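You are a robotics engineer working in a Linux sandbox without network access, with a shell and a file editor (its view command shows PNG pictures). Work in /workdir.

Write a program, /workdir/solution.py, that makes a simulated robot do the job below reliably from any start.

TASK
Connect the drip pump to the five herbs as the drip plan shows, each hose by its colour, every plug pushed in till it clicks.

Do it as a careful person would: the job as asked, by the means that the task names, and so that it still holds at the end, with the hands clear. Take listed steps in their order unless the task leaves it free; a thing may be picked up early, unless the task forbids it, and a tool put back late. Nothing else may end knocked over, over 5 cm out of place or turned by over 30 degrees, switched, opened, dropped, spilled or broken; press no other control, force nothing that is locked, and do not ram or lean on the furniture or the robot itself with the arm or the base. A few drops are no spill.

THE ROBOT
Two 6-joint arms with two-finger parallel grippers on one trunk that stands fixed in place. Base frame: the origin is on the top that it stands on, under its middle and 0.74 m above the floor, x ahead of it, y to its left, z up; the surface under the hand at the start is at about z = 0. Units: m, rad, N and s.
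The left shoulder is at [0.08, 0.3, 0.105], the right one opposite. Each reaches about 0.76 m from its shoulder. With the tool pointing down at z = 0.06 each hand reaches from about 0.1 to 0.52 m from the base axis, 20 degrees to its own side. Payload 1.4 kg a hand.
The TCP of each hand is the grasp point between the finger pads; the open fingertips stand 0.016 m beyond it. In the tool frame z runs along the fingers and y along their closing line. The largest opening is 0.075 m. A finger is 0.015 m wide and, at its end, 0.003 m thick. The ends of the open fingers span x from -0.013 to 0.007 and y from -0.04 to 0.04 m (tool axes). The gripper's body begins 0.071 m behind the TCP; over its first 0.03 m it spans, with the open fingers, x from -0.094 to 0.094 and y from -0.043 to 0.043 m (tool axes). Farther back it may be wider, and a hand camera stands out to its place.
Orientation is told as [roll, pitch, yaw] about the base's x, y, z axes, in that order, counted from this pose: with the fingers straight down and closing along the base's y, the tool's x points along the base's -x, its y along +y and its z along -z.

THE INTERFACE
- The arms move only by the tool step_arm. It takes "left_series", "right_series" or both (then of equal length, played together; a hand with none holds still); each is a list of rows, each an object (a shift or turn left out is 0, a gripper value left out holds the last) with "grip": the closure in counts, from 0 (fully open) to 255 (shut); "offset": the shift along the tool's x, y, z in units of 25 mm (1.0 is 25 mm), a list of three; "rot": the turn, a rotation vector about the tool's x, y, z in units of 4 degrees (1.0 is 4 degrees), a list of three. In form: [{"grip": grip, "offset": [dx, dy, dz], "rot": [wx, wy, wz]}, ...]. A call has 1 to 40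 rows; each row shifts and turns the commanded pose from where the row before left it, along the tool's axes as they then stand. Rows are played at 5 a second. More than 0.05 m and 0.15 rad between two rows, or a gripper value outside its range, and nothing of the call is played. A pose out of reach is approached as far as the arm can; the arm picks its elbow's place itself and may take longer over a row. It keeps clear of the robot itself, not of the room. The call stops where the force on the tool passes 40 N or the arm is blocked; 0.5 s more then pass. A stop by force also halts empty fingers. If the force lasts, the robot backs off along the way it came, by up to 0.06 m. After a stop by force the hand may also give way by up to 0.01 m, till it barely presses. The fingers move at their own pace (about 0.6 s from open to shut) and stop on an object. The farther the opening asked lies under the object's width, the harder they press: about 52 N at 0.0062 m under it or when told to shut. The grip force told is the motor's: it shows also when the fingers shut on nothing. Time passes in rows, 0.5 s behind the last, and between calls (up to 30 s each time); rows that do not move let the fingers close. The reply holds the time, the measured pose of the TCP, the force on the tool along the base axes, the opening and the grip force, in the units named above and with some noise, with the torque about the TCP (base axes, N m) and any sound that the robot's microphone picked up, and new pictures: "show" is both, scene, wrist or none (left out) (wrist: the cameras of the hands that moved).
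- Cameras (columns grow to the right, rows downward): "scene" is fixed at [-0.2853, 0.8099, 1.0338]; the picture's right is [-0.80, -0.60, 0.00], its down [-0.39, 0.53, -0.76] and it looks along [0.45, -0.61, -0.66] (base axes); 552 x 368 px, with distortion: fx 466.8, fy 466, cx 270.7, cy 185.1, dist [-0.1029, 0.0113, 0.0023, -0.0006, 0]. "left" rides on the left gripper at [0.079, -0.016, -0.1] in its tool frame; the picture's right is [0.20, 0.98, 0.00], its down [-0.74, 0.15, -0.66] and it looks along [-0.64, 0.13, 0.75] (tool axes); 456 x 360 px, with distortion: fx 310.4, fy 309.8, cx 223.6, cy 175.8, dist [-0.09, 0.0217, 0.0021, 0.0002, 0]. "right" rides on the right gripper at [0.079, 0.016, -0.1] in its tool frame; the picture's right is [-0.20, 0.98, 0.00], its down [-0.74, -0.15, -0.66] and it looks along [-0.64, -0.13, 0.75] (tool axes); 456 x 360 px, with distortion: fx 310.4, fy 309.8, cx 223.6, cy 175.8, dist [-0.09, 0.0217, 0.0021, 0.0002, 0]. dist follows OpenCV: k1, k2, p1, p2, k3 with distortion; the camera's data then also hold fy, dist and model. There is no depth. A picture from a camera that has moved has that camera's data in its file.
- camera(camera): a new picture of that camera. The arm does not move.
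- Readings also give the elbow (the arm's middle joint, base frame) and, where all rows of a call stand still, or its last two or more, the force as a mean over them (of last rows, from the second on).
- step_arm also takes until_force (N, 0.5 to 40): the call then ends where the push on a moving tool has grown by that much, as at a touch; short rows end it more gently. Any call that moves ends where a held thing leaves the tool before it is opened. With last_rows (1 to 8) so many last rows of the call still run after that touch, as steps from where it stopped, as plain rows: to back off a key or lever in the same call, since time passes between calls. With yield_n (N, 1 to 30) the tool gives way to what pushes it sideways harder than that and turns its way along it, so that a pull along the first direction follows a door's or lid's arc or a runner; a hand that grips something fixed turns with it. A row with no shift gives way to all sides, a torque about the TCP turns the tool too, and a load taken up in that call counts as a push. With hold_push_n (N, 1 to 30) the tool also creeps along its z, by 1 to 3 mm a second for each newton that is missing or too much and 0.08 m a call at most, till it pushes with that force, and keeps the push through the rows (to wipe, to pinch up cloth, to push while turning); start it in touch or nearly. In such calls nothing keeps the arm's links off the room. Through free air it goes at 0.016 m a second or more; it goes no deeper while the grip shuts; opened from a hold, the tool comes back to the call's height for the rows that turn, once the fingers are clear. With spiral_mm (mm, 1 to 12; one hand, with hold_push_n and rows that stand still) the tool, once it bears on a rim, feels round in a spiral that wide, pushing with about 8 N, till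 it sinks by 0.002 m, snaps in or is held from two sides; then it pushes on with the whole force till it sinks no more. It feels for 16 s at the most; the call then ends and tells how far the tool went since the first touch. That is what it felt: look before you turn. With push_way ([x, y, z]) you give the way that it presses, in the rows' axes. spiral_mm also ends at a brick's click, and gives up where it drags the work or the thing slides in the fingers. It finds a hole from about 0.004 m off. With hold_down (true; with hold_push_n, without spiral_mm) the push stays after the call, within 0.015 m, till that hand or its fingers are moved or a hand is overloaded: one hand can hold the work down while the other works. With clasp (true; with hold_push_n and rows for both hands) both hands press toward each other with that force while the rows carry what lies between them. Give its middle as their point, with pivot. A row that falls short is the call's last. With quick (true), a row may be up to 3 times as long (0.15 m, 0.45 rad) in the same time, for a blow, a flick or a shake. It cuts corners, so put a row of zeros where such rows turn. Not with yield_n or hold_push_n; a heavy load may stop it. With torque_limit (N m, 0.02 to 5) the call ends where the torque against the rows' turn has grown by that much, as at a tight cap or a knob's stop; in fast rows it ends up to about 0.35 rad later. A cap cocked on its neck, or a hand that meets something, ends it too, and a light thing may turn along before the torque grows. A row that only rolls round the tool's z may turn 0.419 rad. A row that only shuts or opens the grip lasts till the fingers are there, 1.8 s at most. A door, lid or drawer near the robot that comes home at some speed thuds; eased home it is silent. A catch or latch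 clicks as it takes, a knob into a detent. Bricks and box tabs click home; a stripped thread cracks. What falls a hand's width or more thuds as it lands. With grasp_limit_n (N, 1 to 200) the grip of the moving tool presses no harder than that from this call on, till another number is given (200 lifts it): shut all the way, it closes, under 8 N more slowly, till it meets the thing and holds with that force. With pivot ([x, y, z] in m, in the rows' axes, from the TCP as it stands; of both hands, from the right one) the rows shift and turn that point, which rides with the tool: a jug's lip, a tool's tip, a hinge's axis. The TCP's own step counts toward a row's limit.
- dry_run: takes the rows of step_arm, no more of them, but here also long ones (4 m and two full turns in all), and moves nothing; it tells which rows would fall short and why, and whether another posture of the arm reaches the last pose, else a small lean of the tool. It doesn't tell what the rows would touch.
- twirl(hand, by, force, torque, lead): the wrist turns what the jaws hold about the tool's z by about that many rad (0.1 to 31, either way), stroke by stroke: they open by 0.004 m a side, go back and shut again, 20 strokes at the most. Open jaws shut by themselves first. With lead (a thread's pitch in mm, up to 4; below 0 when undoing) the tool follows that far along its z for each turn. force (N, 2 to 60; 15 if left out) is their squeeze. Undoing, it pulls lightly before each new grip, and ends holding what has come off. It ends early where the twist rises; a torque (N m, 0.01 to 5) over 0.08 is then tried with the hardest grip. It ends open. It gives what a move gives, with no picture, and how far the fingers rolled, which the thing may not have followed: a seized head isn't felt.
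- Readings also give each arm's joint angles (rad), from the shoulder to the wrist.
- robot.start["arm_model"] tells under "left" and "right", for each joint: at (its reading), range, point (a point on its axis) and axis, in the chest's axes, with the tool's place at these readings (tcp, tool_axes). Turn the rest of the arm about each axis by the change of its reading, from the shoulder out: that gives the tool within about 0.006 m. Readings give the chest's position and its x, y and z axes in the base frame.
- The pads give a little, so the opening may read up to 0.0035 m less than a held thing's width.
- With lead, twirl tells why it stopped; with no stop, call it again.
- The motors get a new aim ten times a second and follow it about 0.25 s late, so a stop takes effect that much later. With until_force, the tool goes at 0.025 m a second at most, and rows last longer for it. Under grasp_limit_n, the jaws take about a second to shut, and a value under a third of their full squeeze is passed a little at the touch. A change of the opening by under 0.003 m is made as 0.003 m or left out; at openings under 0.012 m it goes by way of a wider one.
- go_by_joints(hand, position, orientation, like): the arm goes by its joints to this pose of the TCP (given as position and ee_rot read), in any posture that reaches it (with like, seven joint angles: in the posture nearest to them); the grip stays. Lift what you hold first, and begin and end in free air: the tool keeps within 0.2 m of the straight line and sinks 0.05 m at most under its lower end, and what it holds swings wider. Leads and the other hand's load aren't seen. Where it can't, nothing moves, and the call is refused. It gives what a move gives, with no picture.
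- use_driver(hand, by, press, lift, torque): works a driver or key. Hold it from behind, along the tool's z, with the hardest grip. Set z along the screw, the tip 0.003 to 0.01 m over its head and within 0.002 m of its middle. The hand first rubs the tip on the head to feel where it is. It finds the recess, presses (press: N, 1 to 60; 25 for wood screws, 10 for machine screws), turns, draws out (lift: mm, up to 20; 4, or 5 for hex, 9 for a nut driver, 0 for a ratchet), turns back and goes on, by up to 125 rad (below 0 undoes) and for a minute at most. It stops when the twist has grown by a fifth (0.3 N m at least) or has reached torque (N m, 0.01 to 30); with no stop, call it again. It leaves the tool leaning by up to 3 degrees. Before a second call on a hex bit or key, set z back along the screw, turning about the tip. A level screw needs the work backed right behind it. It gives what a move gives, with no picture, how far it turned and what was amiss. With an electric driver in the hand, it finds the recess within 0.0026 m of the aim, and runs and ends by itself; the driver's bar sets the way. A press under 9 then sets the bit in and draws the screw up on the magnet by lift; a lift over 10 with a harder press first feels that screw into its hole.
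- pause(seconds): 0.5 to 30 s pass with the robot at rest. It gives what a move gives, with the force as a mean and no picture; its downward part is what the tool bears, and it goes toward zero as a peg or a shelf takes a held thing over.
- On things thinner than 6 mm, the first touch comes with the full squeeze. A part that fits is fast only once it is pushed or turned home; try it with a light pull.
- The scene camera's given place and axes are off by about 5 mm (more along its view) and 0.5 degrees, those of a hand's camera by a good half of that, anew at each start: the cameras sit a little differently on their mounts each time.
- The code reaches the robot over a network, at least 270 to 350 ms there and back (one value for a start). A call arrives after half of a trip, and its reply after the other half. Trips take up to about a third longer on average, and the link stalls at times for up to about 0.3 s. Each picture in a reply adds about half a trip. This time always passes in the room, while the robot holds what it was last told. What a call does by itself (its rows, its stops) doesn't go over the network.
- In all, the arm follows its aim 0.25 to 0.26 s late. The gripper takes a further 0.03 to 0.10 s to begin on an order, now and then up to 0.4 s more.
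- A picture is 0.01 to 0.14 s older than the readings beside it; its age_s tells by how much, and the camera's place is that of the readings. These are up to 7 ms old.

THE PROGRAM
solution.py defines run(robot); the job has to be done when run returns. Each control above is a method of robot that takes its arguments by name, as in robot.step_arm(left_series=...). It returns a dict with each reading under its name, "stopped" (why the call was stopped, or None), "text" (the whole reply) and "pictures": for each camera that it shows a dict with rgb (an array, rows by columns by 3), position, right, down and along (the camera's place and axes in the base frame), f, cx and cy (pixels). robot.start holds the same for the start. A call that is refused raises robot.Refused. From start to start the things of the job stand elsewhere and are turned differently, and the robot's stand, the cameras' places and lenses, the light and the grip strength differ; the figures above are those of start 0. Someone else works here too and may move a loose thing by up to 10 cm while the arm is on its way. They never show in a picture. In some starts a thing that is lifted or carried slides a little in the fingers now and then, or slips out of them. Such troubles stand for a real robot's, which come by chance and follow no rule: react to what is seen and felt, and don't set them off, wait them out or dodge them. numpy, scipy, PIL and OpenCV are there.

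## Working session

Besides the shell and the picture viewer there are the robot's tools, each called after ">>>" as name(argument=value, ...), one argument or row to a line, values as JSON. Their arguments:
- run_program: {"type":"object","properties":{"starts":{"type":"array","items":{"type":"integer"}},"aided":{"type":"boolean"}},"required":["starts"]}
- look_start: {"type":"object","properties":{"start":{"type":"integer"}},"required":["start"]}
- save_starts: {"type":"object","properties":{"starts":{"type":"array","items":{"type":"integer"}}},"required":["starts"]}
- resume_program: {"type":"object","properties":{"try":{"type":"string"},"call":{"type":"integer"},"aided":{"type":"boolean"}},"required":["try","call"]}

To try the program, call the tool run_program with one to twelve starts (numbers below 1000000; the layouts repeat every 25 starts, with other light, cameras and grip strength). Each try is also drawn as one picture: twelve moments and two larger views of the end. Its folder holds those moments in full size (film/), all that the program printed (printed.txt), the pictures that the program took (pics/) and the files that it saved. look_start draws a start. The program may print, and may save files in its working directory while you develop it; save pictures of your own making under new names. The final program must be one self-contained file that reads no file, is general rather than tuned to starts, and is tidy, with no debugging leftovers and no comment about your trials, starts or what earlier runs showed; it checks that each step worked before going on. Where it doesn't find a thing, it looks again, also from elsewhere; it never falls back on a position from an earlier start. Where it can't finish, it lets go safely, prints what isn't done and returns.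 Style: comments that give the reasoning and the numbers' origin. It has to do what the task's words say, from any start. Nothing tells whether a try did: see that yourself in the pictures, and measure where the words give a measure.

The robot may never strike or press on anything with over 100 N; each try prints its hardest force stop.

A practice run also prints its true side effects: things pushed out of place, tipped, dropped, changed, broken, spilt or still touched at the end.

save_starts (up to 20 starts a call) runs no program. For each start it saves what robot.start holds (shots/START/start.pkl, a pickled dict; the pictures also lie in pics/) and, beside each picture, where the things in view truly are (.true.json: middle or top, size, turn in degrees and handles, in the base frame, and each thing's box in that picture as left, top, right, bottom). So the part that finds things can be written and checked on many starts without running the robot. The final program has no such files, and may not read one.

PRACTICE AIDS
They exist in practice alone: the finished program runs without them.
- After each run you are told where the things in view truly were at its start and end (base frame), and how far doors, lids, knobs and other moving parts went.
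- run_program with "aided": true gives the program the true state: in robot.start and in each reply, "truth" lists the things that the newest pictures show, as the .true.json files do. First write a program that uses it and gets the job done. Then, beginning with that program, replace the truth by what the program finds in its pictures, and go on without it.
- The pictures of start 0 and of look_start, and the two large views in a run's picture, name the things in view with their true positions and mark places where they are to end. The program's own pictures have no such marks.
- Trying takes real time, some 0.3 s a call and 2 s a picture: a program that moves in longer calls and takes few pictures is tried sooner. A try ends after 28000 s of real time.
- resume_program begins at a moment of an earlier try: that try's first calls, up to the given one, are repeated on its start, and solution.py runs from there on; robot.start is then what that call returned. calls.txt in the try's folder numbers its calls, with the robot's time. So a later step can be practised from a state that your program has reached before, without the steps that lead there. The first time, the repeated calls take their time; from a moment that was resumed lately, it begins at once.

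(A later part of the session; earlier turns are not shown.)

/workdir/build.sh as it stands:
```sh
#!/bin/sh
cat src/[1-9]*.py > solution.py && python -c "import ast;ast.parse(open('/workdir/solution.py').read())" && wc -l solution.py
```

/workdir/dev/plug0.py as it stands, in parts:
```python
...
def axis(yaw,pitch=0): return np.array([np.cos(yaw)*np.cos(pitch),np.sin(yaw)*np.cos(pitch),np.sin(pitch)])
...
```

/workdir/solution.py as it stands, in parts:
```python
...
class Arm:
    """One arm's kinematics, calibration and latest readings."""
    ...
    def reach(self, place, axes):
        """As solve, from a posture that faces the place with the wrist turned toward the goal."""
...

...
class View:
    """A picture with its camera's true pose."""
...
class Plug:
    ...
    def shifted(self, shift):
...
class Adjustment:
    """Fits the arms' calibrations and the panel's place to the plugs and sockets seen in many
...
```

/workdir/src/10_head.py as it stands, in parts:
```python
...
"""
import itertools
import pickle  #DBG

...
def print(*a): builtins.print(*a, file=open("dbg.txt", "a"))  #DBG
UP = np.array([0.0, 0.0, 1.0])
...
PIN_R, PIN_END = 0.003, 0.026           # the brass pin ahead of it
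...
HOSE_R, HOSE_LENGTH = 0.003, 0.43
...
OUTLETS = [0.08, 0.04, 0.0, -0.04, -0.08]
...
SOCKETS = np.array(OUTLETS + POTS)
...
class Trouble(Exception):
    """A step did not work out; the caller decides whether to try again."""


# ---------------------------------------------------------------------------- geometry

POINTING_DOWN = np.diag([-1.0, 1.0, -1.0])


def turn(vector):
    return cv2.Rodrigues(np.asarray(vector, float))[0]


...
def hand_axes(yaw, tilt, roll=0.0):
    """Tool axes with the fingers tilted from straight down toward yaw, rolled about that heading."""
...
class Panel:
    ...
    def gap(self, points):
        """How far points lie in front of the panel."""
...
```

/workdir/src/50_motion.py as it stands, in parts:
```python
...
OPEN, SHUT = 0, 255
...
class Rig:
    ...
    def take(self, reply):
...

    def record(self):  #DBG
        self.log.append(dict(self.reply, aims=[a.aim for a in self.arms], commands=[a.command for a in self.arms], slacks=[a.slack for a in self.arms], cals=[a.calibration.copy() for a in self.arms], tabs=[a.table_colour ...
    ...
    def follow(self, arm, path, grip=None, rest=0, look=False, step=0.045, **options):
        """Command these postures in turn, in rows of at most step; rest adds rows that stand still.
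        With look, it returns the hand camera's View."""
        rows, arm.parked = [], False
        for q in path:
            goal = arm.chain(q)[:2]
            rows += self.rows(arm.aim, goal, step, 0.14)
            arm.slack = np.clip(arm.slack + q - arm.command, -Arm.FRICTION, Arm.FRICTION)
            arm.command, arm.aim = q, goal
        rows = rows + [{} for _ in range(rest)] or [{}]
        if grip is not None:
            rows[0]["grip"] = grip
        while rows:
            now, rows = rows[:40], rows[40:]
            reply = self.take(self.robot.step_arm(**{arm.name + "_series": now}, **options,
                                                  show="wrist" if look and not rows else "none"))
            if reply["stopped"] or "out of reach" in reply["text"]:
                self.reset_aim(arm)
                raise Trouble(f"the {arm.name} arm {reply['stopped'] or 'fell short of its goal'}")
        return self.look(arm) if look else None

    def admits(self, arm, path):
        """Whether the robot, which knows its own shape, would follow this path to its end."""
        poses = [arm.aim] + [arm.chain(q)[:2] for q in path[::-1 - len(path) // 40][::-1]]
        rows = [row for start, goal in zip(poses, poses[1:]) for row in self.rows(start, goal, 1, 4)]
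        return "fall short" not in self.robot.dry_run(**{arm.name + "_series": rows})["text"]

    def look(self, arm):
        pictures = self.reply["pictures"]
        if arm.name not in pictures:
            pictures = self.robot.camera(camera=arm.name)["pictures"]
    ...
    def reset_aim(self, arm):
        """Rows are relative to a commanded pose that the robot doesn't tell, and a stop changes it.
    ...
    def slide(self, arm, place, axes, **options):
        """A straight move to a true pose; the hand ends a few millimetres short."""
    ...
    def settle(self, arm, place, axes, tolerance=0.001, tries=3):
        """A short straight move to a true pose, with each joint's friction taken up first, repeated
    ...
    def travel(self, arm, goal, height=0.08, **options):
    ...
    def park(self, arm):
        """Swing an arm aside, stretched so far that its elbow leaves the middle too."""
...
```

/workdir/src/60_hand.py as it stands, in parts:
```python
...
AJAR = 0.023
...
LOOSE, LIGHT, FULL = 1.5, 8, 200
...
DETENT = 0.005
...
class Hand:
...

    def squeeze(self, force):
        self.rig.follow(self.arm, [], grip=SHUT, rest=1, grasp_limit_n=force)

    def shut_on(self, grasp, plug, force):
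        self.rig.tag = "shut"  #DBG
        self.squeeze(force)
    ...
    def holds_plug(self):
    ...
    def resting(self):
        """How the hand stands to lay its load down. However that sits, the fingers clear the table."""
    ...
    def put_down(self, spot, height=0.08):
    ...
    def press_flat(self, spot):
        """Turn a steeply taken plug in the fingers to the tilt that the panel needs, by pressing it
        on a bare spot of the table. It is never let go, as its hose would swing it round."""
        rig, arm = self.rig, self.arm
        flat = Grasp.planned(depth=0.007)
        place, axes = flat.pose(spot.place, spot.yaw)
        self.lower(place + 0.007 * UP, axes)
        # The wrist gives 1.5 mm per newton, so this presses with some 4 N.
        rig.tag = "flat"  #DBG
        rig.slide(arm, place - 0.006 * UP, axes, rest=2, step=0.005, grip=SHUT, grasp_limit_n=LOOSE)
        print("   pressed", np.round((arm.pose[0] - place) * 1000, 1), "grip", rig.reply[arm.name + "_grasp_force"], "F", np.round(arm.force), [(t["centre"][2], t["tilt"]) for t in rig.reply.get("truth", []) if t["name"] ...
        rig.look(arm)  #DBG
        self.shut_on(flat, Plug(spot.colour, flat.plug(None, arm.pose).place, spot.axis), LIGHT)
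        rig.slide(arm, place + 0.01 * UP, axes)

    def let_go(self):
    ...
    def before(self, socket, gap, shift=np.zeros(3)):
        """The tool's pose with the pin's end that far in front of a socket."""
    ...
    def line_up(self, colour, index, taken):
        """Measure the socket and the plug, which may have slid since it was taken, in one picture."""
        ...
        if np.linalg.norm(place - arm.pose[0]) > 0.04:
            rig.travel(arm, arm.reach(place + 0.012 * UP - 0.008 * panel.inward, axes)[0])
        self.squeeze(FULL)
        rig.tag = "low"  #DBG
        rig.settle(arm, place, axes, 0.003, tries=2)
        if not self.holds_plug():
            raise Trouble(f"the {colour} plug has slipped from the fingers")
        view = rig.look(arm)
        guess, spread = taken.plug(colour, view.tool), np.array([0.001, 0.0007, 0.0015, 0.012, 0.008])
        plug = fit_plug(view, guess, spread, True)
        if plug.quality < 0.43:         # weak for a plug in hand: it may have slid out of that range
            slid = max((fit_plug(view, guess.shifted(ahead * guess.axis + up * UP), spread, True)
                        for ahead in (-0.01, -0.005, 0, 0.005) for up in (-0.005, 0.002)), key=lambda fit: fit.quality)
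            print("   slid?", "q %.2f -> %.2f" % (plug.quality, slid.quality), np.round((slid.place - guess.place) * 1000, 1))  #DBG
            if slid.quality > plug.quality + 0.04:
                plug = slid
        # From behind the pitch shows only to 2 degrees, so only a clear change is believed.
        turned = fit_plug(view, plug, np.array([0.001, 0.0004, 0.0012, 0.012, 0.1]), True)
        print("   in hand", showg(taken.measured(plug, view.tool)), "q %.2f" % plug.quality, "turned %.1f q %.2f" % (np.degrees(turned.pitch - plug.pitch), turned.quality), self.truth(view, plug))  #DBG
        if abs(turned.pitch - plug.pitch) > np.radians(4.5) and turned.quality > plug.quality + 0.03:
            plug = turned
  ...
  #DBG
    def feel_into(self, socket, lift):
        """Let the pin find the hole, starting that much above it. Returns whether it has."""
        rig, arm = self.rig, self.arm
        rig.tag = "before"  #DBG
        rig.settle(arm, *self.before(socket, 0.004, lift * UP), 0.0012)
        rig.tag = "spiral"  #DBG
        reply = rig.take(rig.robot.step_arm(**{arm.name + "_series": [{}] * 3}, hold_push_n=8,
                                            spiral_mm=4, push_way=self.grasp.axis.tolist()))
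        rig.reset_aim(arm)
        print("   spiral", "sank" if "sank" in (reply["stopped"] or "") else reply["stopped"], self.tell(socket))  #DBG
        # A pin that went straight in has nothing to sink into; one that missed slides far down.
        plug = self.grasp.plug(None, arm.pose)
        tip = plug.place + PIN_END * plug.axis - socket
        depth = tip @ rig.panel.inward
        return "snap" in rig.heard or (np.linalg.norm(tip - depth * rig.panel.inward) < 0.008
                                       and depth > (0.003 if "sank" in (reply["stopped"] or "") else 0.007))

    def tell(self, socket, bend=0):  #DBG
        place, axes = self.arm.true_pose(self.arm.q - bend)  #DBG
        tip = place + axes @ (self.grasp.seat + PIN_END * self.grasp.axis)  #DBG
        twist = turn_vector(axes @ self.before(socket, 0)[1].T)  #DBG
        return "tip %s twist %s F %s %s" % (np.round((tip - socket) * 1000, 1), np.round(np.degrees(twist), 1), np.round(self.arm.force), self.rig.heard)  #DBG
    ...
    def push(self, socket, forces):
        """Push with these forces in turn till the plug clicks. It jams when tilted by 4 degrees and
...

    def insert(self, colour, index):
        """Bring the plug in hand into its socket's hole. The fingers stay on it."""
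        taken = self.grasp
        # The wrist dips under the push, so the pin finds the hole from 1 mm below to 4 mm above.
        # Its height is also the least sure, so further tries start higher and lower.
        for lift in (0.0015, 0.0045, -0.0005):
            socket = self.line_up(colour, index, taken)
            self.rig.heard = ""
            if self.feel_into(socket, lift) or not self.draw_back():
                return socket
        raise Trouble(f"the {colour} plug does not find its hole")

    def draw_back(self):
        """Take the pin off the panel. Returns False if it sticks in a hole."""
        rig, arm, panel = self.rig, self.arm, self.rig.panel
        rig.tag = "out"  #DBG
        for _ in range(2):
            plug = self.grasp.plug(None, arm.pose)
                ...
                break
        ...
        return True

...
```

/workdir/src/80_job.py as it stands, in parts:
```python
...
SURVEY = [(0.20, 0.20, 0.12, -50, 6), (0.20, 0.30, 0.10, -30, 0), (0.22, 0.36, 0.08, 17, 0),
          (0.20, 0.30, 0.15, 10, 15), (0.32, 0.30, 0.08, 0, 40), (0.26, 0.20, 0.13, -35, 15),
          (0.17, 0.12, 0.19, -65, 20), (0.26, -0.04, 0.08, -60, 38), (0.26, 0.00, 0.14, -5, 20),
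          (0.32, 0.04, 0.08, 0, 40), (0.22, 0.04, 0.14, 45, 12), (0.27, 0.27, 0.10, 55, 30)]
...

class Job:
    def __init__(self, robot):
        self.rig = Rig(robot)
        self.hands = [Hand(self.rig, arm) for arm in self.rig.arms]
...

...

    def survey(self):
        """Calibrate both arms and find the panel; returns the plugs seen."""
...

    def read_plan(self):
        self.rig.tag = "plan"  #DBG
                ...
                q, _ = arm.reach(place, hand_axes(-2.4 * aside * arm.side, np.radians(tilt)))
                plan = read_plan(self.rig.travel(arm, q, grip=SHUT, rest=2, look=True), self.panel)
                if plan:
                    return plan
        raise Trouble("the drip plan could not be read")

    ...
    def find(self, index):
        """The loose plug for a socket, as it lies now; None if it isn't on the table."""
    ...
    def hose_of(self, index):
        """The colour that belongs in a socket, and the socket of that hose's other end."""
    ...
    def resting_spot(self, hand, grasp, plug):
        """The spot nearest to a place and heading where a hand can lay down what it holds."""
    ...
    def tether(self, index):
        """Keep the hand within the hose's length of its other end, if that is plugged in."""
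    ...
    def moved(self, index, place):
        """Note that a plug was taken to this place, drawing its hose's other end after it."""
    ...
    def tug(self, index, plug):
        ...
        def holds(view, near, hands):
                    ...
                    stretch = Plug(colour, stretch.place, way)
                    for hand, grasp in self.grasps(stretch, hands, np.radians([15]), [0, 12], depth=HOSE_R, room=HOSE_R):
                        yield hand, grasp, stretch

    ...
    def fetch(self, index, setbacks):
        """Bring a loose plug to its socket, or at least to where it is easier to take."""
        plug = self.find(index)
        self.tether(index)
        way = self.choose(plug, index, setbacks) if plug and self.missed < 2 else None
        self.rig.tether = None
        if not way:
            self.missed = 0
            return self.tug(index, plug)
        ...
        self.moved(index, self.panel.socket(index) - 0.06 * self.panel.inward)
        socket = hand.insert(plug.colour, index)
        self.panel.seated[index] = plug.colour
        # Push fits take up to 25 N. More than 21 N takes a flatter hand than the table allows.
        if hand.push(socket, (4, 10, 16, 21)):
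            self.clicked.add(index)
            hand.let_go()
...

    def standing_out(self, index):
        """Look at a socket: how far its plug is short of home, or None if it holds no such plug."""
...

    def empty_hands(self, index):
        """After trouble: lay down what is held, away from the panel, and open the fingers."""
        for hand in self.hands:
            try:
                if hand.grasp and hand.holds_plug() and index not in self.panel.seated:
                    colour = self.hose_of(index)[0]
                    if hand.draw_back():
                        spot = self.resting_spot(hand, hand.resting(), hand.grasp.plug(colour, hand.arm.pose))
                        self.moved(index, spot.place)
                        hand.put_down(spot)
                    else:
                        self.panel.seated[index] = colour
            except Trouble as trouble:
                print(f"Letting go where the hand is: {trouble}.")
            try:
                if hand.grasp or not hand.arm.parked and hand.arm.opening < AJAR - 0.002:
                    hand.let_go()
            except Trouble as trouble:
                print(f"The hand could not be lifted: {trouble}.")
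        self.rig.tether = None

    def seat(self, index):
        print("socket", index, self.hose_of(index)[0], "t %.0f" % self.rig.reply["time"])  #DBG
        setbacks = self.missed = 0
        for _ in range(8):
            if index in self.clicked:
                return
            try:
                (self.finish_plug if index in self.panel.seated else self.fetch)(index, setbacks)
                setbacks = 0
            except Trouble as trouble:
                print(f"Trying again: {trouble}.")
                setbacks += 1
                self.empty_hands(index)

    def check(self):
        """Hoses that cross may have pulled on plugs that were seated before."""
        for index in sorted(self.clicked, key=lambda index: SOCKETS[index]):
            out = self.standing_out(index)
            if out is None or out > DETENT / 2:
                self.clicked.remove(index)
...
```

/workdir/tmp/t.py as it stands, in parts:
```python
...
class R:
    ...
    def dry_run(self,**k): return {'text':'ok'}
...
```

```bash
cd /workdir && python3 - <<'EOF'
import re
def sub(f, a, b):
    s=open(f).read()
    assert s.count(a)==1, (f, s.count(a), a)
    open(f,'w').write(s.replace(a,b))
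H='src/60_hand.py'
sub(H,'''    def squeeze(self, force):
        self.rig.follow(self.arm, [], grip=SHUT, rest=1, grasp_limit_n=force)
''','''    def squeeze(self, force):
        """A weak grip stalls where the fingertips rub on the table, so it is only eased afterwards."""
        for limit in sorted({FULL, force}, reverse=True):
            self.rig.follow(self.arm, [], grip=SHUT, rest=1, grasp_limit_n=limit)
''')
sub(H,'''        # The wrist gives 1.5 mm per newton, so this presses with some 4 N.
        rig.tag = "flat"  #DBG
        rig.slide(arm, place - 0.006 * UP,''','''        # Straight down the arm gives 0.25 mm per newton, so this presses with some 12 N.
        rig.tag = "flat"  #DBG
        rig.slide(arm, place - 0.003 * UP,''')
sub(H,'''        guess, spread = taken.plug(colour, view.tool), np.array([0.001, 0.0007, 0.0015, 0.012, 0.008])
''','''        # Its distance hardly shows from behind. A carried plug ends some 4 mm back from where it was taken.
        guess, spread = taken.plug(colour, view.tool), np.array([0.001, 0.0007, 0.0015, 0.012, 0.008])
        guess = guess.shifted(-0.004 * guess.axis)
''')
sub(H,'''for ahead in (-0.01, -0.005, 0, 0.005) for up''','''for ahead in (-0.008, -0.003, 0.003, 0.008) for up''')
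s=open(H).read()
a=s.index('    def feel_into(self'); b=s.index('    def tell(self')
s=s[:a]+'''    def feel_into(self, socket, shift):
        """Let the pin find the hole, starting that far off it. Returns whether it seems to have."""
        rig, arm = self.rig, self.arm
        rig.tag = "before"  #DBG
        rig.settle(arm, *self.before(socket, 0.007, shift), 0.0012)
        rig.tag = "spiral"  #DBG
        reply = rig.step(arm, [{}] * 3, hold_push_n=8, spiral_mm=4, push_way=self.grasp.axis.tolist())
        rig.reset_aim(arm)
        went = np.array(reply.get(f"the {arm.name} tool went since the first touch", np.zeros(3)))
        print("   spiral", "sank" if "sank" in (reply["stopped"] or "") else reply["stopped"], self.tell(socket), np.round(went * 1000, 1))  #DBG
        # On the panel's face the give of wrist and pads comes to 3.5 mm at most, and the pin slides off.
        plug = self.grasp.plug(None, arm.pose)
        off = np.linalg.norm(np.cross(plug.place + PIN_END * plug.axis - socket, rig.panel.inward))
        return "snap" in rig.heard or off < 0.009 and (reply["stopped"] or went @ rig.panel.inward > 0.0038)

'''+s[b:]
a=s.index('    def insert(self'); b=s.index('    def draw_back(self')
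s=s[:a]+'''    def insert(self, colour, index):
        """Push the plug in hand into its socket. Returns whether it clicked; if not, it sticks there."""
        taken, panel = self.grasp, self.rig.panel
        # The wrist dips under the push, so the pin finds the hole from 1 mm below to 4 mm above, and
        # from 1.5 mm aside. Further tries start around that; the wrist's play is mostly to the middle.
        for outward, up in ((0.0005, 0.0025), (0.002, 0.004), (-0.001, 0.001), (0.002, 0.0), (-0.001, 0.005)):
            socket = self.line_up(colour, index, taken)
            self.rig.heard = ""
            if self.feel_into(socket, outward * self.arm.side * panel.left + up * UP) or not self.draw_back():
                # Push fits take up to 25 N. More than 21 N takes a flatter hand than the table allows.
                if self.push(socket, (4, 10, 16, 21)):
                    return True
                if not self.holds_plug() or not self.draw_back():
                    return False
        raise Trouble(f"the {colour} plug does not find its hole")

'''+s[b:]
open(H,'w').write(s)

M='src/50_motion.py'
sub(M,'''    def record(self):  #DBG''','''    def step(self, arm, rows, **options):
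        try:
            return self.take(self.robot.step_arm(**{arm.name + "_series": rows}, **options))
        except self.robot.Refused as refusal:
            self.reset_aim(arm)
            raise Trouble(f"the robot refused a move: {refusal}") from refusal

    def record(self):  #DBG''')
sub(M,'''            reply = self.take(self.robot.step_arm(**{arm.name + "_series": now}, **options,
                                                  show="wrist" if look and not rows else "none"))
''','''            reply = self.step(arm, now, show="wrist" if look and not rows else "none", **options)
''')
sub(M,'''        return "fall short" not in self.robot.dry_run(**{arm.name + "_series": rows})["text"]
''','''        try:
            return "fall short" not in self.robot.dry_run(**{arm.name + "_series": rows})["text"]
        except self.robot.Refused:      # longer than it will think through
            return False
''')

J='src/80_job.py'
s=open(J).read()
a=s.index('    def survey(self'); b=s.index('    def read_plan(self')
s=s[:a]+'''    def tour(self, arm, lift):
        """The survey's pictures of one arm, taken that much higher."""
        views = []
        self.rig.tag = "survey"  #DBG
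        for i, (x, y, z, yaw, tilt) in enumerate(SURVEY):
            q, _ = arm.reach(np.array([x, y * arm.side, z + lift]),
                             hand_axes(np.radians(yaw) * arm.side, np.radians(tilt)))
            with tolerating("Leaving out a picture"):
                views.append(self.rig.travel(arm, q, 0.07, grip=OPEN if i < 3 else SHUT, rest=2, look=True))
        colours = [colour for colour in map(View.table_colour, views) if colour is not None]
        if len(views) < len(SURVEY) - 3 or not colours:
            raise Trouble(f"the {arm.name} hand's camera has seen too little")
        arm.table_colour = np.median(colours, axis=0)
        return views

    def survey(self):
        """Calibrate both arms and find the panel; returns the plugs seen."""
        rig = self.rig
        for arm in rig.arms:            # the hands start over the racks, close to the plan's board
            with tolerating("Drawing back all the same"):
                rig.slide(arm, np.array([0.27, 0.28 * arm.side, 0.16]), hand_axes(0, np.radians(12)), rest=2)
            rig.reset_aim(arm)
        for lift in (0.0, 0.015, 0.03):
            with tolerating("Looking round again"):
                for arm in rig.arms:
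                    arm.calibration = Arm.PRIOR.copy()
                adjustment = Adjustment(rig.arms, [view for arm in rig.arms for view in self.tour(arm, lift)],
                                        rig.panel)
                errors = adjustment.run()
                print("fit", np.round(errors, 2), adjustment.panel.middle, adjustment.panel.yaw)  #DBG
                if max(errors) > 0.7:   # twice what the marks' grain leaves
                    raise Trouble("the pictures do not agree")
                rig.panel = adjustment.panel
                return adjustment.plugs
        raise Trouble("the arms could not be calibrated")

'''+s[b:]
open(J,'w').write(s)
sub(J,'''                plan = read_plan(self.rig.travel(arm, q, grip=SHUT, rest=2, look=True), self.panel)
                if plan:
                    return plan
''','''                with tolerating("Looking at the plan from elsewhere"):
                    plan = read_plan(self.rig.travel(arm, q, grip=SHUT, rest=2, look=True), self.panel)
                    if plan:
                        return plan
''')
sub(J,'''depth=HOSE_R, room=HOSE_R):''','''depth=0.002, room=0.002):''')
sub(J,'''        plug = self.find(index)
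        self.tether(index)
''','''        plug = self.find(index)
        if not plug and self.standing_out(index) is not None:       # it stayed there when it slipped
            self.panel.seated[index] = self.hose_of(index)[0]
            return
        self.tether(index)
''')
sub(J,'''        socket = hand.insert(plug.colour, index)
        self.panel.seated[index] = plug.colour
        # Push fits take up to 25 N. More than 21 N takes a flatter hand than the table allows.
        if hand.push(socket, (4, 10, 16, 21)):
''','''        clicked = hand.insert(plug.colour, index)
        self.panel.seated[index] = plug.colour
        if clicked:
''')
s=open(J).read()
a=s.index('    def empty_hands(self')
s=s[:a]+'''    def empty_hands(self, index):
        """After trouble: lay down what is held, away from the panel, and open the fingers."""
        for hand in self.hands:
            with tolerating("Letting go where the hand is"):
                if hand.grasp and hand.holds_plug() and index not in self.panel.seated:
                    colour = self.hose_of(index)[0]
                    if hand.draw_back():
                        spot = self.resting_spot(hand, hand.resting(), hand.grasp.plug(colour, hand.arm.pose))
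                        self.moved(index, spot.place)
                        hand.put_down(spot)
                    else:
                        self.panel.seated[index] = colour
            with tolerating("The hand could not be lifted"):
                if hand.grasp or not hand.arm.parked and hand.arm.opening < AJAR - 0.002:
                    hand.let_go()
        self.rig.tether = None

    def seat(self, index):
        print("socket", index, self.hose_of(index)[0], "t %.0f" % self.rig.reply["time"])  #DBG
        setbacks = self.missed = 0
        for _ in range(STEPS):
            if index in self.clicked:
                return
            try:
                (self.finish_plug if index in self.panel.seated else self.fetch)(index, setbacks)
                setbacks = 0
            except Trouble as trouble:
                print(f"Trying again: {trouble}.")
                setbacks += 1
                self.empty_hands(index)

    def check(self):
        """Hoses that cross may have pulled on plugs that were seated before."""
        for index in sorted(self.clicked, key=lambda index: SOCKETS[index]):
            with tolerating("Going by the click alone"):
                out = self.standing_out(index)
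                if out is None or out > DETENT / 2:
                    self.clicked.remove(index)
                if out is None:
                    del self.panel.seated[index]

    def assign(self, plugs):
        """Settle which end of each hose goes where, and where to look for it first."""
        for colour, (outlet, pot) in self.plan.items():
            # The end that lies toward the pot's side goes to the pot, so the hose makes no loop.
            side = np.sign(SOCKETS[pot]) * self.panel.left
            ends = sorted((plug for plug in plugs if plug.colour == colour), key=lambda p: p.place @ side)
            places = [plug.place for plug in ends]
            if not ends:
                places = [np.array([0.3, 0, 0]) + reach * side for reach in (-0.22, 0.22)]
            elif np.linalg.norm(places[0] - places[-1]) < 0.2:      # one end only: the hose runs back
                places = sorted([places[0], places[0] - HOSE_LENGTH * np.sign(ends[0].axis @ side) * side],
                                key=lambda place: place @ side)
            self.expected.update({outlet: places[0], pot: places[-1]})

    def connect(self):
        plugs = self.survey()
        print("plugs", [show(p) for p in plugs])  #DBG
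        self.plan = self.read_plan()
        self.assign(plugs)
        # Hoses next to the panel go first, before seated ones hang over them.
        hoses = sorted(self.plan.values(), key=lambda ends: min(self.panel.gap(self.expected[i]) for i in ends))
        for _ in range(ROUNDS):
            for outlet, pot in hoses:
                self.seat(pot)
                self.seat(outlet)
            self.check()
            if len(self.clicked) == 2 * len(hoses):
                break

    def stand_clear(self):
        for hand in self.hands:
            with tolerating("Lifting the hand instead"):
                self.rig.park(hand.arm)
            with tolerating("The hand stays where it is"):
                if not hand.arm.parked:
                    hand.let_go()

    def report(self):
        if not self.plan:
            print("Not done: no hose is connected.")
        for colour, (outlet, pot) in self.plan.items():
            for index, name in ((outlet, f"outlet {outlet + 1}"), (pot, f"pot {pot - len(OUTLETS) + 1} from the left")):
                if index not in self.clicked:
                    print(f"Not done: the {colour} hose has not clicked in at {name}.")
        if self.plan and len(self.clicked) == 2 * len(self.plan):
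            print("All five hoses are connected as the plan shows.")


def run(robot):
    job = Job(robot)
    try:  #DBG
        with tolerating("Giving up"):
            job.connect()
        job.stand_clear()
        job.report()
    finally:  #DBG
        builtins.print("clicked", sorted(job.clicked), "seated", sorted(job.panel.seated), "t %.0f" % job.rig.reply["time"])  #DBG
        pickle.dump((robot.start, job.rig.log), open("log.pkl", "wb"))  #DBG
'''
open(J,'w').write(s)
sub(J,'''

class Job:''','''
# A plug takes one step if all goes well, and some four if it has to be drawn out and handed over.
STEPS, ROUNDS = 10, 3


class Job:''')
sub('src/10_head.py','''    """A step did not work out; the caller decides whether to try again."""
''','''    """A step did not work out; the caller decides whether to try again."""


@contextlib.contextmanager
def tolerating(consequence):
    """Tell of any Trouble in the block, with what follows from it, and carry on after the block."""
    try:
        yield
    except Trouble as trouble:
        print(f"{consequence}: {trouble}.")
''')
sub('src/10_head.py','import itertools\n','import contextlib\nimport itertools\n')
EOF
./build.sh && python3 -c "import ast;ast.parse(open('solution.py').read())"; grep -h "^fit" runs/02[2-6]*/dbg.txt | awk '{print $2,$3}' | tr '\n' ' '
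```

```text
1831 solution.py
[0.26 0.28] [0.38 0.3 [0.34 0.39] [0.28 0.34] [0.25 0.32] [0.32 0.22] [0.4 0.34] [0.39 0.37] [0.26 0.24] [0.26 0.29] [0.31 0.22] [0.34 0.38] [0.43 0.34] [0.27 0.3 [0.28 0.29] [0.29 0.18] [0.27 0.21] [0.33 0.32] [0.36 0.33] [0.39 0.28] [0.36 0.28] [0.37 0.21] [0.23 0.28] [0.27 0.36] [0.34 0.32] [0.3 0.25] 
```

```bash
cd /workdir && sed -i 's/depth=0.002, room=0.002):/depth=0.002, room=HOSE_R):/' src/80_job.py && ./build.sh && rm -rf old/src_027 && cp -r src old/src_027 && df -h /workdir | tail -1; du -sh runs
```

```text
1831 solution.py
/dev/vda        252G  5.1G   77G   7% /
3.3G	runs
```

>>> run_program(
  starts=[27,29,30,32,39,17,19,20,46,22,48,24],
  aided=true,
)

```text
start 27: the program ran to its end; ended at 2007 s after 1020 calls; force stops 1, the hardest at 47 N; side effects: none; picture: runs/027_start27/film.png
truly, at the start (base frame, m): blue hose middle [0.381, 0.121, 0.004]; blue plug middle [0.346, 0.353, 0.008], turned 40.0 degrees; blue plug middle [0.422, -0.11, 0.008], turned 56.0 degrees; yellow hose middle [0.159, -0.002, 0.004]; yellow plug middle [0.149, -0.236, 0.008], turned 47.0 degrees; red hose middle [0.324, -0.058, 0.011]; red plug middle [0.304, -0.29, 0.01], turned -20.0 degrees; white hose middle [0.302, 0.01, 0.007]; white plug middle [0.256, 0.24, 0.008], turned 5.0 degrees; white plug middle [0.371, -0.214, 0.008], turned -158.0 degrees; green hose middle [0.299, 0.022, 0.004]; green plug middle [0.32, 0.255, 0.008], turned 17.0 degrees; green plug middle [0.314, -0.21, 0.008], turned -153.0 degrees
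truly, at the end (base frame, m): blue hose middle [0.326, 0.224, 0.029]; blue plug middle [0.419, 0.38, 0.05], turned 4.0 degrees; blue plug middle [0.418, 0.08, 0.05], turned 120.0 degrees; yellow hose middle [0.307, -0.066, 0.041]; yellow plug middle [0.419, 0.04, 0.05], turned -74.0 degrees; yellow plug middle [0.419, -0.18, 0.05], turned -175.0 degrees; red hose middle [0.25, 0.092, 0.023]; red plug middle [0.116, 0.123, 0.05], turned 33.0 degrees; red plug middle [0.419, 0.0, 0.05], turned -87.0 degrees; white hose middle [0.312, 0.053, 0.033]; white plug middle [0.419, -0.04, 0.049], turned -88.0 degrees; green hose middle [0.319, -0.148, 0.025]; green plug middle [0.418, -0.08, 0.05], turned 118.0 degrees; green plug middle [0.419, -0.28, 0.05], turned -158.0 degrees
clicked [0, 1, 2, 3, 4, 5, 7, 8, 9] seated [0, 1, 2, 3, 4, 5, 7, 8, 9] t 2007

start 29: the program ran to its end; ended at 1599 s after 768 calls; force stops 2, the hardest at 54 N; side effects: none; picture: runs/027_start29/film.png
truly, at the start (base frame, m): blue hose middle [0.309, -0.167, 0.006]; blue plug middle [0.188, 0.025, 0.013], turned 25.0 degrees; blue plug middle [0.35, -0.391, 0.008], turned 124.0 degrees; yellow hose middle [0.182, 0.065, 0.004]; yellow plug middle [0.172, 0.299, 0.008], turned 65.0 degrees; yellow plug middle [0.187, -0.17, 0.008], turned 97.0 degrees; red hose middle [0.374, 0.001, 0.004]; red plug middle [0.384, 0.235, 0.008], turned 108.0 degrees; red plug middle [0.365, -0.234, 0.008], turned 17.0 degrees; white hose middle [0.208, -0.089, 0.004]; white plug middle [0.217, 0.145, 0.008], turned 24.0 degrees; white plug middle [0.198, -0.324, 0.008], turned 13.0 degrees; green hose middle [0.268, -0.091, 0.004]; green plug middle [0.277, -0.323,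 0.008], turned 94.0 degrees
truly, at the end (base frame, m): blue hose middle [0.322, 0.181, 0.027]; blue plug middle [0.419, 0.33, 0.05], turned -88.0 degrees; blue plug middle [0.419, 0.03, 0.05], turned -92.0 degrees; yellow hose middle [0.308, -0.118, 0.031]; yellow plug middle [0.419, -0.01, 0.05], turned -29.0 degrees; yellow plug middle [0.418, -0.23, 0.05], turned 143.0 degrees; red hose middle [0.352, 0.051, 0.037]; red plug middle [0.419, 0.23, 0.05], turned 81.0 degrees; red plug middle [0.419, -0.05, 0.05], turned -113.0 degrees; white hose middle [0.309, 0.018, 0.025]; white plug middle [0.419, 0.13, 0.05], turned -35.0 degrees; white plug middle [0.419, -0.09, 0.05], turned -174.0 degrees; green hose middle [0.356, -0.178, 0.039]; green plug middle [0.419, -0.13, 0.049], turned -25.0 degrees; green plug middle [0.418, -0.33, 0.05], turned 89.0 degrees
clicked [0, 1, 2, 3, 4, 5, 6, 7, 8, 9] seated [0, 1, 2, 3, 4, 5, 6, 7, 8, 9] t 1598

start 30: the program ran to its end; ended at 1238 s after 599 calls; force stops 0; side effects: none; picture: runs/027_start30/film.png
truly, at the start (base frame, m): blue hose middle [0.323, 0.145, 0.004]; blue plug middle [0.318, 0.379, 0.008], turned 39.0 degrees; yellow hose middle [0.16, 0.091, 0.004]; yellow plug middle [0.179, 0.325, 0.008], turned 27.0 degrees; yellow plug middle [0.141, -0.143, 0.008], turned 45.0 degrees; red hose middle [0.375, 0.06, 0.004]; red plug middle [0.367, 0.294, 0.008], turned 59.0 degrees; red plug middle [0.384, -0.175, 0.008], turned 57.0 degrees; white hose middle [0.229, -0.031, 0.004]; white plug middle [0.24, 0.204, 0.008], turned 12.0 degrees; white plug middle [0.218, -0.265, 0.008], turned 7.0 degrees; green hose middle [0.304, -0.04, 0.006]; green plug middle [0.35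, 0.19, 0.008], turned -102.0 degrees; green plug middle [0.277, -0.273, 0.008], turned 161.0 degrees
truly, at the end (base frame, m): blue hose middle [0.322, 0.279, 0.031]; blue plug middle [0.419, 0.43, 0.05], turned -8.0 degrees; blue plug middle [0.419, 0.13, 0.05], turned 174.0 degrees; yellow hose middle [0.308, -0.02, 0.031]; yellow plug middle [0.419, 0.09, 0.05], turned 159.0 degrees; yellow plug middle [0.419, -0.13, 0.05], turned -150.0 degrees; red hose middle [0.347, 0.152, 0.036]; red plug middle [0.419, 0.329, 0.05], turned -25.0 degrees; red plug middle [0.418, 0.049, 0.049], turned 154.0 degrees; white hose middle [0.306, 0.118, 0.03]; white plug middle [0.418, 0.23, 0.05], turned -89.0 degrees; white plug middle [0.419, 0.01, 0.05], turned -90.0 degrees; green hose middle [0.322, -0.095, 0.025]; green plug middle [0.418, -0.029, 0.05], turned 82.0 degrees; green plug middle [0.419, -0.229, 0.05], turned 170.0 degrees
clicked [0, 1, 2, 3, 4, 5, 6, 7, 8, 9] seated [0, 1, 2, 3, 4, 5, 6, 7, 8, 9] t 1238

start 32: the program ran to its end; ended at 1910 s after 858 calls; force stops 4, the hardest at 44 N; side effects: none; picture: runs/027_start32/film.png
truly, at the start (base frame, m): blue hose middle [0.362, 0.056, 0.004]; blue plug middle [0.345, 0.289, 0.008], turned 40.0 degrees; blue plug middle [0.415, -0.172, 0.008], turned 117.0 degrees; yellow hose middle [0.171, 0.084, 0.004]; yellow plug middle [0.194, 0.317, 0.008], turned 26.0 degrees; yellow plug middle [0.149, -0.15, 0.008], turned 44.0 degrees; red hose middle [0.391, -0.055, 0.007]; red plug middle [0.417, 0.178, 0.008], turned -7.0 degrees; red plug middle [0.357, -0.287, 0.008], turned 172.0 degrees; white hose middle [0.259, -0.078, 0.004]; white plug middle [0.303, -0.308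, 0.008], turned 45.0 degrees; green hose middle [0.279, -0.009, 0.004]; green plug middle [0.244, 0.223, 0.008], turned 42.0 degrees; green plug middle [0.335, -0.236, 0.008], turned 101.0 degrees
truly, at the end (base frame, m): blue hose middle [0.32, 0.228, 0.032]; blue plug middle [0.418, 0.379, 0.05], turned -19.0 degrees; yellow hose middle [0.308, -0.069, 0.029]; yellow plug middle [0.418, -0.18, 0.05], turned 176.0 degrees; red hose middle [0.326, 0.133, 0.028]; red plug middle [0.419, 0.28, 0.05], turned -88.0 degrees; white hose middle [0.307, 0.07, 0.027]; green hose middle [0.304, -0.181, 0.025]; green plug middle [0.418, -0.28, 0.05], turned -163.0 degrees
clicked [0, 1, 2, 3, 4, 5, 6, 7, 8, 9] seated [0, 1, 2, 3, 4, 5, 6, 7, 8, 9] t 1910

start 39: the program ran to its end; ended at 3944 s after 1974 calls; force stops 0; side effects: none; picture: runs/027_start39/film.png
truly, at the start (base frame, m): blue hose middle [0.294, -0.106, 0.006]; blue plug middle [0.365, -0.327, 0.008], turned 19.0 degrees; yellow hose middle [0.151, -0.083, 0.004]; yellow plug middle [0.138, 0.151, 0.008], turned 61.0 degrees; yellow plug middle [0.166, -0.317, 0.008], turned 148.0 degrees; red hose middle [0.384, 0.026, 0.023]; red plug middle [0.367, 0.25, 0.008], turned 20.0 degrees; red plug middle [0.468, -0.138, 0.123], turned 112.0 degrees; white hose middle [0.203, -0.004, 0.004]; white plug middle [0.252, 0.225, 0.008], turned 8.0 degrees; white plug middle [0.14, -0.23, 0.008], turned -110.0 degrees; green hose middle [0.349, -0.066, 0.006]; green plug middle [0.388, 0.165, 0.008], turned -7.0 degrees; green plug middle [0.277, -0.289, 0.008], turned 157.0 degrees
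truly, at the end (base frame, m): blue hose middle [0.349, 0.233, 0.042]; blue plug middle [0.418, 0.379, 0.05], turned 93.0 degrees; yellow hose middle [0.307, -0.07, 0.033]; yellow plug middle [0.419, -0.18, 0.05], turned -141.0 degrees; red hose middle [0.386, 0.083, 0.037]; red plug middle [0.419, 0.279, 0.05], turned -65.0 degrees; white hose middle [0.344, 0.119, 0.04]; white plug middle [0.419, 0.18, 0.05], turned 114.0 degrees; green hose middle [0.304, -0.18, 0.028]; green plug middle [0.419, -0.28, 0.05], turned -91.0 degrees
clicked [0, 1, 3, 4, 5, 6, 7, 8, 9] seated [0, 1, 3, 4, 5, 6, 7, 8, 9] t 3944

start 17: the program ran to its end; ended at 1084 s after 514 calls; force stops 0; side effects: none; picture: runs/027_start17/film.png
truly, at the start (base frame, m): blue hose middle [0.283, -0.053, 0.004]; blue plug middle [0.281, 0.182, 0.008], turned 39.0 degrees; blue plug middle [0.285, -0.287, 0.008], turned 36.0 degrees; yellow hose middle [0.159, 0.105, 0.004]; yellow plug middle [0.153, -0.13, 0.008], turned 48.0 degrees; red hose middle [0.379, -0.136, 0.004]; red plug middle [0.397, 0.098, 0.008], turned 40.0 degrees; red plug middle [0.358, -0.369, 0.008], turned 80.0 degrees; white hose middle [0.228, -0.113, 0.004]; white plug middle [0.241, 0.121, 0.008], turned 12.0 degrees; green hose middle [0.366, 0.077, 0.006]; green plug middle [0.331, 0.309, 0.008], turned 26.0 degrees; green plug middle [0.401, -0.155, 0.008], turned -83.0 degrees
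truly, at the end (base frame, m): blue hose middle [0.322, 0.228, 0.03]; blue plug middle [0.418, 0.38, 0.05], turned 39.0 degrees; blue plug middle [0.419, 0.08, 0.05], turned 151.0 degrees; yellow hose middle [0.308, -0.069, 0.03]; yellow plug middle [0.419, 0.04, 0.05], turned -7.0 degrees; yellow plug middle [0.419, -0.18, 0.05], turned -152.0 degrees; red hose middle [0.32, 0.141, 0.024]; red plug middle [0.419, 0.28, 0.05], turned -1.0 degrees; red plug middle [0.419, 0.0, 0.05], turned 176.0 degrees; white hose middle [0.308, 0.069, 0.027]; white plug middle [0.419, 0.18, 0.05], turned 44.0 degrees; white plug middle [0.418, -0.04, 0.05], turned 113.0 degrees; green hose middle [0.306, -0.18, 0.026]; green plug middle [0.419, -0.08, 0.05], turned 85.0 degrees; green plug middle [0.419, -0.28, 0.05], turned 91.0 degrees
clicked [0, 1, 2, 3, 4, 5, 6, 7, 8, 9] seated [0, 1, 2, 3, 4, 5, 6, 7, 8, 9] t 1084

start 19: the program ran to its end; ended at 1391 s after 724 calls; force stops 3, the hardest at 46 N; side effects: none; picture: runs/027_start19/film.png
truly, at the start (base frame, m): blue hose middle [0.296, 0.247, 0.006]; blue plug middle [0.256, 0.478, 0.008], turned 22.0 degrees; blue plug middle [0.335, 0.015, 0.008], turned -171.0 degrees; yellow hose middle [0.163, 0.08, 0.004]; yellow plug middle [0.136, 0.312, 0.008], turned 39.0 degrees; yellow plug middle [0.191, -0.153, 0.008], turned 57.0 degrees; red hose middle [0.361, 0.102, 0.006]; red plug middle [0.348, 0.335, 0.008], turned 23.0 degrees; red plug middle [0.334, -0.127, 0.008], turned 163.0 degrees; white hose middle [0.292, 0.172, 0.004]; white plug middle [0.338, 0.402, 0.008], turned 41.0 degrees; white plug middle [0.228, -0.053, 0.008], turned 24.0 degrees; green hose middle [0.368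, 0.014, 0.005]; green plug middle [0.403, 0.245, 0.008], turned -9.0 degrees; green plug middle [0.335, -0.218, 0.008], turned 12.0 degrees
truly, at the end (base frame, m): blue hose middle [0.321, 0.33, 0.029]; blue plug middle [0.419, 0.48, 0.05], turned -88.0 degrees; blue plug middle [0.417, 0.18, 0.049], turned -92.0 degrees; yellow hose middle [0.308, 0.03, 0.03]; yellow plug middle [0.419, 0.14, 0.05], turned -14.0 degrees; yellow plug middle [0.419, -0.08, 0.05], turned 151.0 degrees; red hose middle [0.321, 0.24, 0.023]; red plug middle [0.419, 0.38, 0.05], turned 8.0 degrees; red plug middle [0.419, 0.1, 0.049], turned -178.0 degrees; white hose middle [0.328, 0.199, 0.028]; white plug middle [0.419, 0.28, 0.05], turned 45.0 degrees; white plug middle [0.418, 0.06, 0.05], turned 85.0 degrees; green hose middle [0.305, -0.083, 0.026]; green plug middle [0.419, 0.02, 0.05], turned -88.0 degrees; green plug middle [0.419, -0.18, 0.05], turned -133.0 degrees
clicked [0, 1, 2, 3, 4, 5, 6, 7, 8, 9] seated [0, 1, 2, 3, 4, 5, 6, 7, 8, 9] t 1391

start 20: the program ran to its end; ended at 2025 s after 948 calls; force stops 1, the hardest at 45 N; side effects: none; picture: runs/027_start20/film.png
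truly, at the start (base frame, m): blue hose middle [0.327, 0.093, 0.008]; blue plug middle [0.388, 0.318, 0.008], turned 170.0 degrees; blue plug middle [0.256, -0.129, 0.008], turned -117.0 degrees; yellow hose middle [0.172, -0.103, 0.004]; yellow plug middle [0.146, 0.129, 0.008], turned 82.0 degrees; yellow plug middle [0.169, -0.337, 0.008], turned 47.0 degrees; red hose middle [0.376, -0.007, 0.004]; red plug middle [0.389, 0.227, 0.008], turned 89.0 degrees; red plug middle [0.364, -0.241, 0.008], turned 14.0 degrees; white hose middle [0.204, 0.03, 0.004]; white plug middle [0.217, -0.204, 0.008], turned 6.0 degrees; green hose middle [0.325, 0.053, 0.006]; green plug middle [0.319, 0.286, 0.008], turned -174.0 degrees; green plug middle [0.334, -0.18, 0.008], turned 6.0 degrees
truly, at the end (base frame, m): blue hose middle [0.322, 0.227, 0.033]; blue plug middle [0.419, 0.38, 0.05], turned 90.0 degrees; blue plug middle [0.419, 0.08, 0.05], turned 90.0 degrees; yellow hose middle [0.308, -0.069, 0.031]; yellow plug middle [0.419, 0.04, 0.05], turned -69.0 degrees; yellow plug middle [0.419, -0.18, 0.05], turned 151.0 degrees; red hose middle [0.32, 0.138, 0.027]; red plug middle [0.418, 0.28, 0.05], turned 90.0 degrees; red plug middle [0.419, 0.0, 0.05], turned 90.0 degrees; white hose middle [0.308, 0.069, 0.027]; white plug middle [0.419, 0.18, 0.05], turned 89.0 degrees; white plug middle [0.418, -0.04, 0.05], turned 91.0 degrees; green hose middle [0.304, -0.181, 0.026]; green plug middle [0.418, -0.08, 0.05], turned -88.0 degrees; green plug middle [0.418, -0.28, 0.05], turned -154.0 degrees
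clicked [0, 1, 2, 3, 4, 5, 6, 7, 8, 9] seated [0, 1, 2, 3, 4, 5, 6, 7, 8, 9] t 2024

start 46: the program ran to its end; ended at 1984 s after 949 calls; force stops 0; side effects: none; picture: runs/027_start46/film.png
truly, at the start (base frame, m): blue hose middle [0.268, -0.098, 0.004]; blue plug middle [0.265, 0.137, 0.008], turned 43.0 degrees; blue plug middle [0.271, -0.332, 0.008], turned 40.0 degrees; yellow hose middle [0.188, -0.164, 0.004]; yellow plug middle [0.192, 0.071, 0.008], turned 31.0 degrees; red hose middle [0.332, -0.171, 0.006]; red plug middle [0.419, 0.046, 0.008], turned 159.0 degrees; red plug middle [0.275, -0.398, 0.008], turned -9.0 degrees; white hose middle [0.361, 0.012, 0.004]; white plug middle [0.333, 0.245, 0.008], turned 43.0 degrees; white plug middle [0.389, -0.221, 0.008], turned 30.0 degrees; green hose middle [0.406, -0.132, 0.004]; green plug middle [0.406, 0.102, 0.008], turned 58.0 degrees; green plug middle [0.404, -0.367, 0.008], turned 49.0 degrees
truly, at the end (base frame, m): blue hose middle [0.322, 0.128, 0.033]; blue plug middle [0.418, 0.28, 0.05], turned -27.0 degrees; blue plug middle [0.419, -0.02, 0.05], turned 82.0 degrees; yellow hose middle [0.307, -0.169, 0.036]; yellow plug middle [0.419, -0.06, 0.05], turned -77.0 degrees; yellow plug middle [0.419, -0.28, 0.05], turned 172.0 degrees; red hose middle [0.333, 0.019, 0.035]; red plug middle [0.418, 0.179, 0.05], turned 91.0 degrees; red plug middle [0.419, -0.1, 0.05], turned 90.0 degrees; white hose middle [0.31, -0.035, 0.023]; white plug middle [0.419, -0.14, 0.05], turned 159.0 degrees; green hose middle [0.325, -0.252, 0.035]; green plug middle [0.418, -0.18, 0.05], turned 43.0 degrees; green plug middle [0.418, -0.38, 0.05], turned 90.0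 degrees
clicked [0, 1, 2, 3, 4, 5, 6, 7, 8, 9] seated [0, 1, 2, 3, 4, 5, 6, 7, 8, 9] t 1984

start 22: the program ran to its end; ended at 1124 s after 523 calls; force stops 0; side effects: none; picture: runs/027_start22/film.png
truly, at the start (base frame, m): blue hose middle [0.349, 0.002, 0.004]; blue plug middle [0.369, 0.236, 0.008], turned 80.0 degrees; blue plug middle [0.326, -0.232, 0.008], turned 68.0 degrees; yellow hose middle [0.214, 0.187, 0.008]; yellow plug middle [0.311, 0.398, 0.009], turned -147.0 degrees; yellow plug middle [0.176, -0.04, 0.008], turned 12.0 degrees; red hose middle [0.338, 0.207, 0.004]; red plug middle [0.36, 0.441, 0.008], turned 91.0 degrees; red plug middle [0.317, -0.026, 0.008], turned 33.0 degrees; white hose middle [0.253, 0.103, 0.004]; white plug middle [0.244, 0.337, 0.008], turned 105.0 degrees; white plug middle [0.235, -0.13, 0.008], turned 9.0 degrees; green hose middle [0.305, 0.076, 0.004]; green plug middle [0.302, 0.311, 0.008], turned 20.0 degrees
truly, at the end (base frame, m): blue hose middle [0.323, 0.331, 0.029]; blue plug middle [0.419, 0.48, 0.05], turned -7.0 degrees; blue plug middle [0.419, 0.18, 0.05], turned -99.0 degrees; yellow hose middle [0.31, 0.032, 0.03]; yellow plug middle [0.419, 0.14, 0.05], turned 89.0 degrees; yellow plug middle [0.419, -0.08, 0.05], turned 90.0 degrees; red hose middle [0.321, 0.242, 0.023]; red plug middle [0.419, 0.38, 0.05], turned 8.0 degrees; red plug middle [0.419, 0.1, 0.05], turned -168.0 degrees; white hose middle [0.307, 0.168, 0.029]; white plug middle [0.418, 0.28, 0.05], turned 37.0 degrees; white plug middle [0.419, 0.06, 0.05], turned 141.0 degrees; green hose middle [0.306, -0.075, 0.029]; green plug middle [0.419, 0.02, 0.05], turned -122.0 degrees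; green plug middle [0.419, -0.18, 0.05], turned -169.0 degrees
clicked [0, 1, 2, 3, 4, 5, 6, 7, 8, 9] seated [0, 1, 2, 3, 4, 5, 6, 7, 8, 9] t 1124

start 48: the program ran to its end; ended at 7901 s after 3812 calls; force stops 2, the hardest at 42 N; side effects: none; picture: runs/027_start48/film.png
truly, at the start (base frame, m): blue hose middle [0.4, -0.129, 0.007]; blue plug middle [0.42, 0.104, 0.009], turned -172.0 degrees; blue plug middle [0.35, -0.358, 0.008], turned -19.0 degrees; yellow hose middle [0.183, 0.119, 0.004]; yellow plug middle [0.206, 0.352, 0.008], turned 26.0 degrees; yellow plug middle [0.161, -0.114, 0.008], turned 44.0 degrees; red hose middle [0.404, -0.038, 0.005]; red plug middle [0.385, 0.193, 0.01], turned -19.0 degrees; red plug middle [0.363, -0.265, 0.008], turned 163.0 degrees; white hose middle [0.242, -0.117, 0.004]; white plug middle [0.235, 0.118, 0.008], turned 17.0 degrees; white plug middle [0.249, -0.351, 0.008], turned 11.0 degrees; green hose middle [0.345, -0.073, 0.004]; green plug middle [0.397, -0.301, 0.008], turned 41.0 degrees
truly, at the end (base frame, m): blue hose middle [0.303, 0.138, 0.041]; blue plug middle [0.417, 0.08, 0.049], turned 92.0 degrees; yellow hose middle [0.315, -0.06, 0.03]; yellow plug middle [0.418, 0.041, 0.05], turned -92.0 degrees; yellow plug middle [0.419, -0.18, 0.05], turned -128.0 degrees; red hose middle [0.317, 0.143, 0.033]; red plug middle [0.418, 0.279, 0.05], turned -88.0 degrees; red plug middle [0.419, 0.001, 0.05], turned -92.0 degrees; white hose middle [0.317, 0.1, 0.027]; white plug middle [0.419, 0.181, 0.05], turned 68.0 degrees; white plug middle [0.419, -0.039, 0.05], turned 91.0 degrees; green hose middle [0.328, -0.164, 0.022]; green plug middle [0.418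, -0.08, 0.05], turned 78.0 degrees; green plug middle [0.419, -0.28, 0.05], turned 91.0 degrees
clicked [1, 2, 3, 4, 6, 7, 8, 9] seated [0, 1, 2, 3, 4, 6, 7, 8, 9] t 7900

start 24: the program ran to its end; ended at 1184 s after 595 calls; force stops 1, the hardest at 49 N; side effects: none; picture: runs/027_start24/film.png
truly, at the start (base frame, m): blue hose middle [0.273, -0.08, 0.004]; blue plug middle [0.279, 0.154, 0.008], turned 86.0 degrees; blue plug middle [0.267, -0.315, 0.008], turned 58.0 degrees; yellow hose middle [0.209, 0.118, 0.004]; yellow plug middle [0.274, 0.344, 0.008], turned 8.0 degrees; yellow plug middle [0.151, -0.109, 0.008], turned 52.0 degrees; red hose middle [0.378, 0.052, 0.004]; red plug middle [0.371, 0.286, 0.008], turned 111.0 degrees; red plug middle [0.386, -0.182, 0.008], turned 19.0 degrees; white hose middle [0.211, -0.075, 0.005]; white plug middle [0.302, 0.139, 0.009], turned -148.0 degrees; white plug middle [0.162, -0.303, 0.008], turned -7.0 degrees; green hose middle [0.398, -0.032, 0.004]; green plug middle [0.396, 0.203, 0.008], turned 8.0 degrees; green plug middle [0.398, -0.266, 0.008], turned 12.0 degrees
truly, at the end (base frame, m): blue hose middle [0.324, 0.225, 0.035]; blue plug middle [0.419, 0.38, 0.05], turned -88.0 degrees; yellow hose middle [0.307, -0.071, 0.031]; yellow plug middle [0.418, -0.18, 0.05], turned -165.0 degrees; red hose middle [0.324, 0.141, 0.029]; red plug middle [0.418, 0.28, 0.05], turned -39.0 degrees; white hose middle [0.327, 0.088, 0.03]; green hose middle [0.306, -0.18, 0.028]; green plug middle [0.418, -0.28, 0.05], turned 91.0 degrees
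clicked [0, 1, 2, 3, 4, 5, 6, 7, 8, 9] seated [0, 1, 2, 3, 4, 5, 6, 7, 8, 9] t 1184
```

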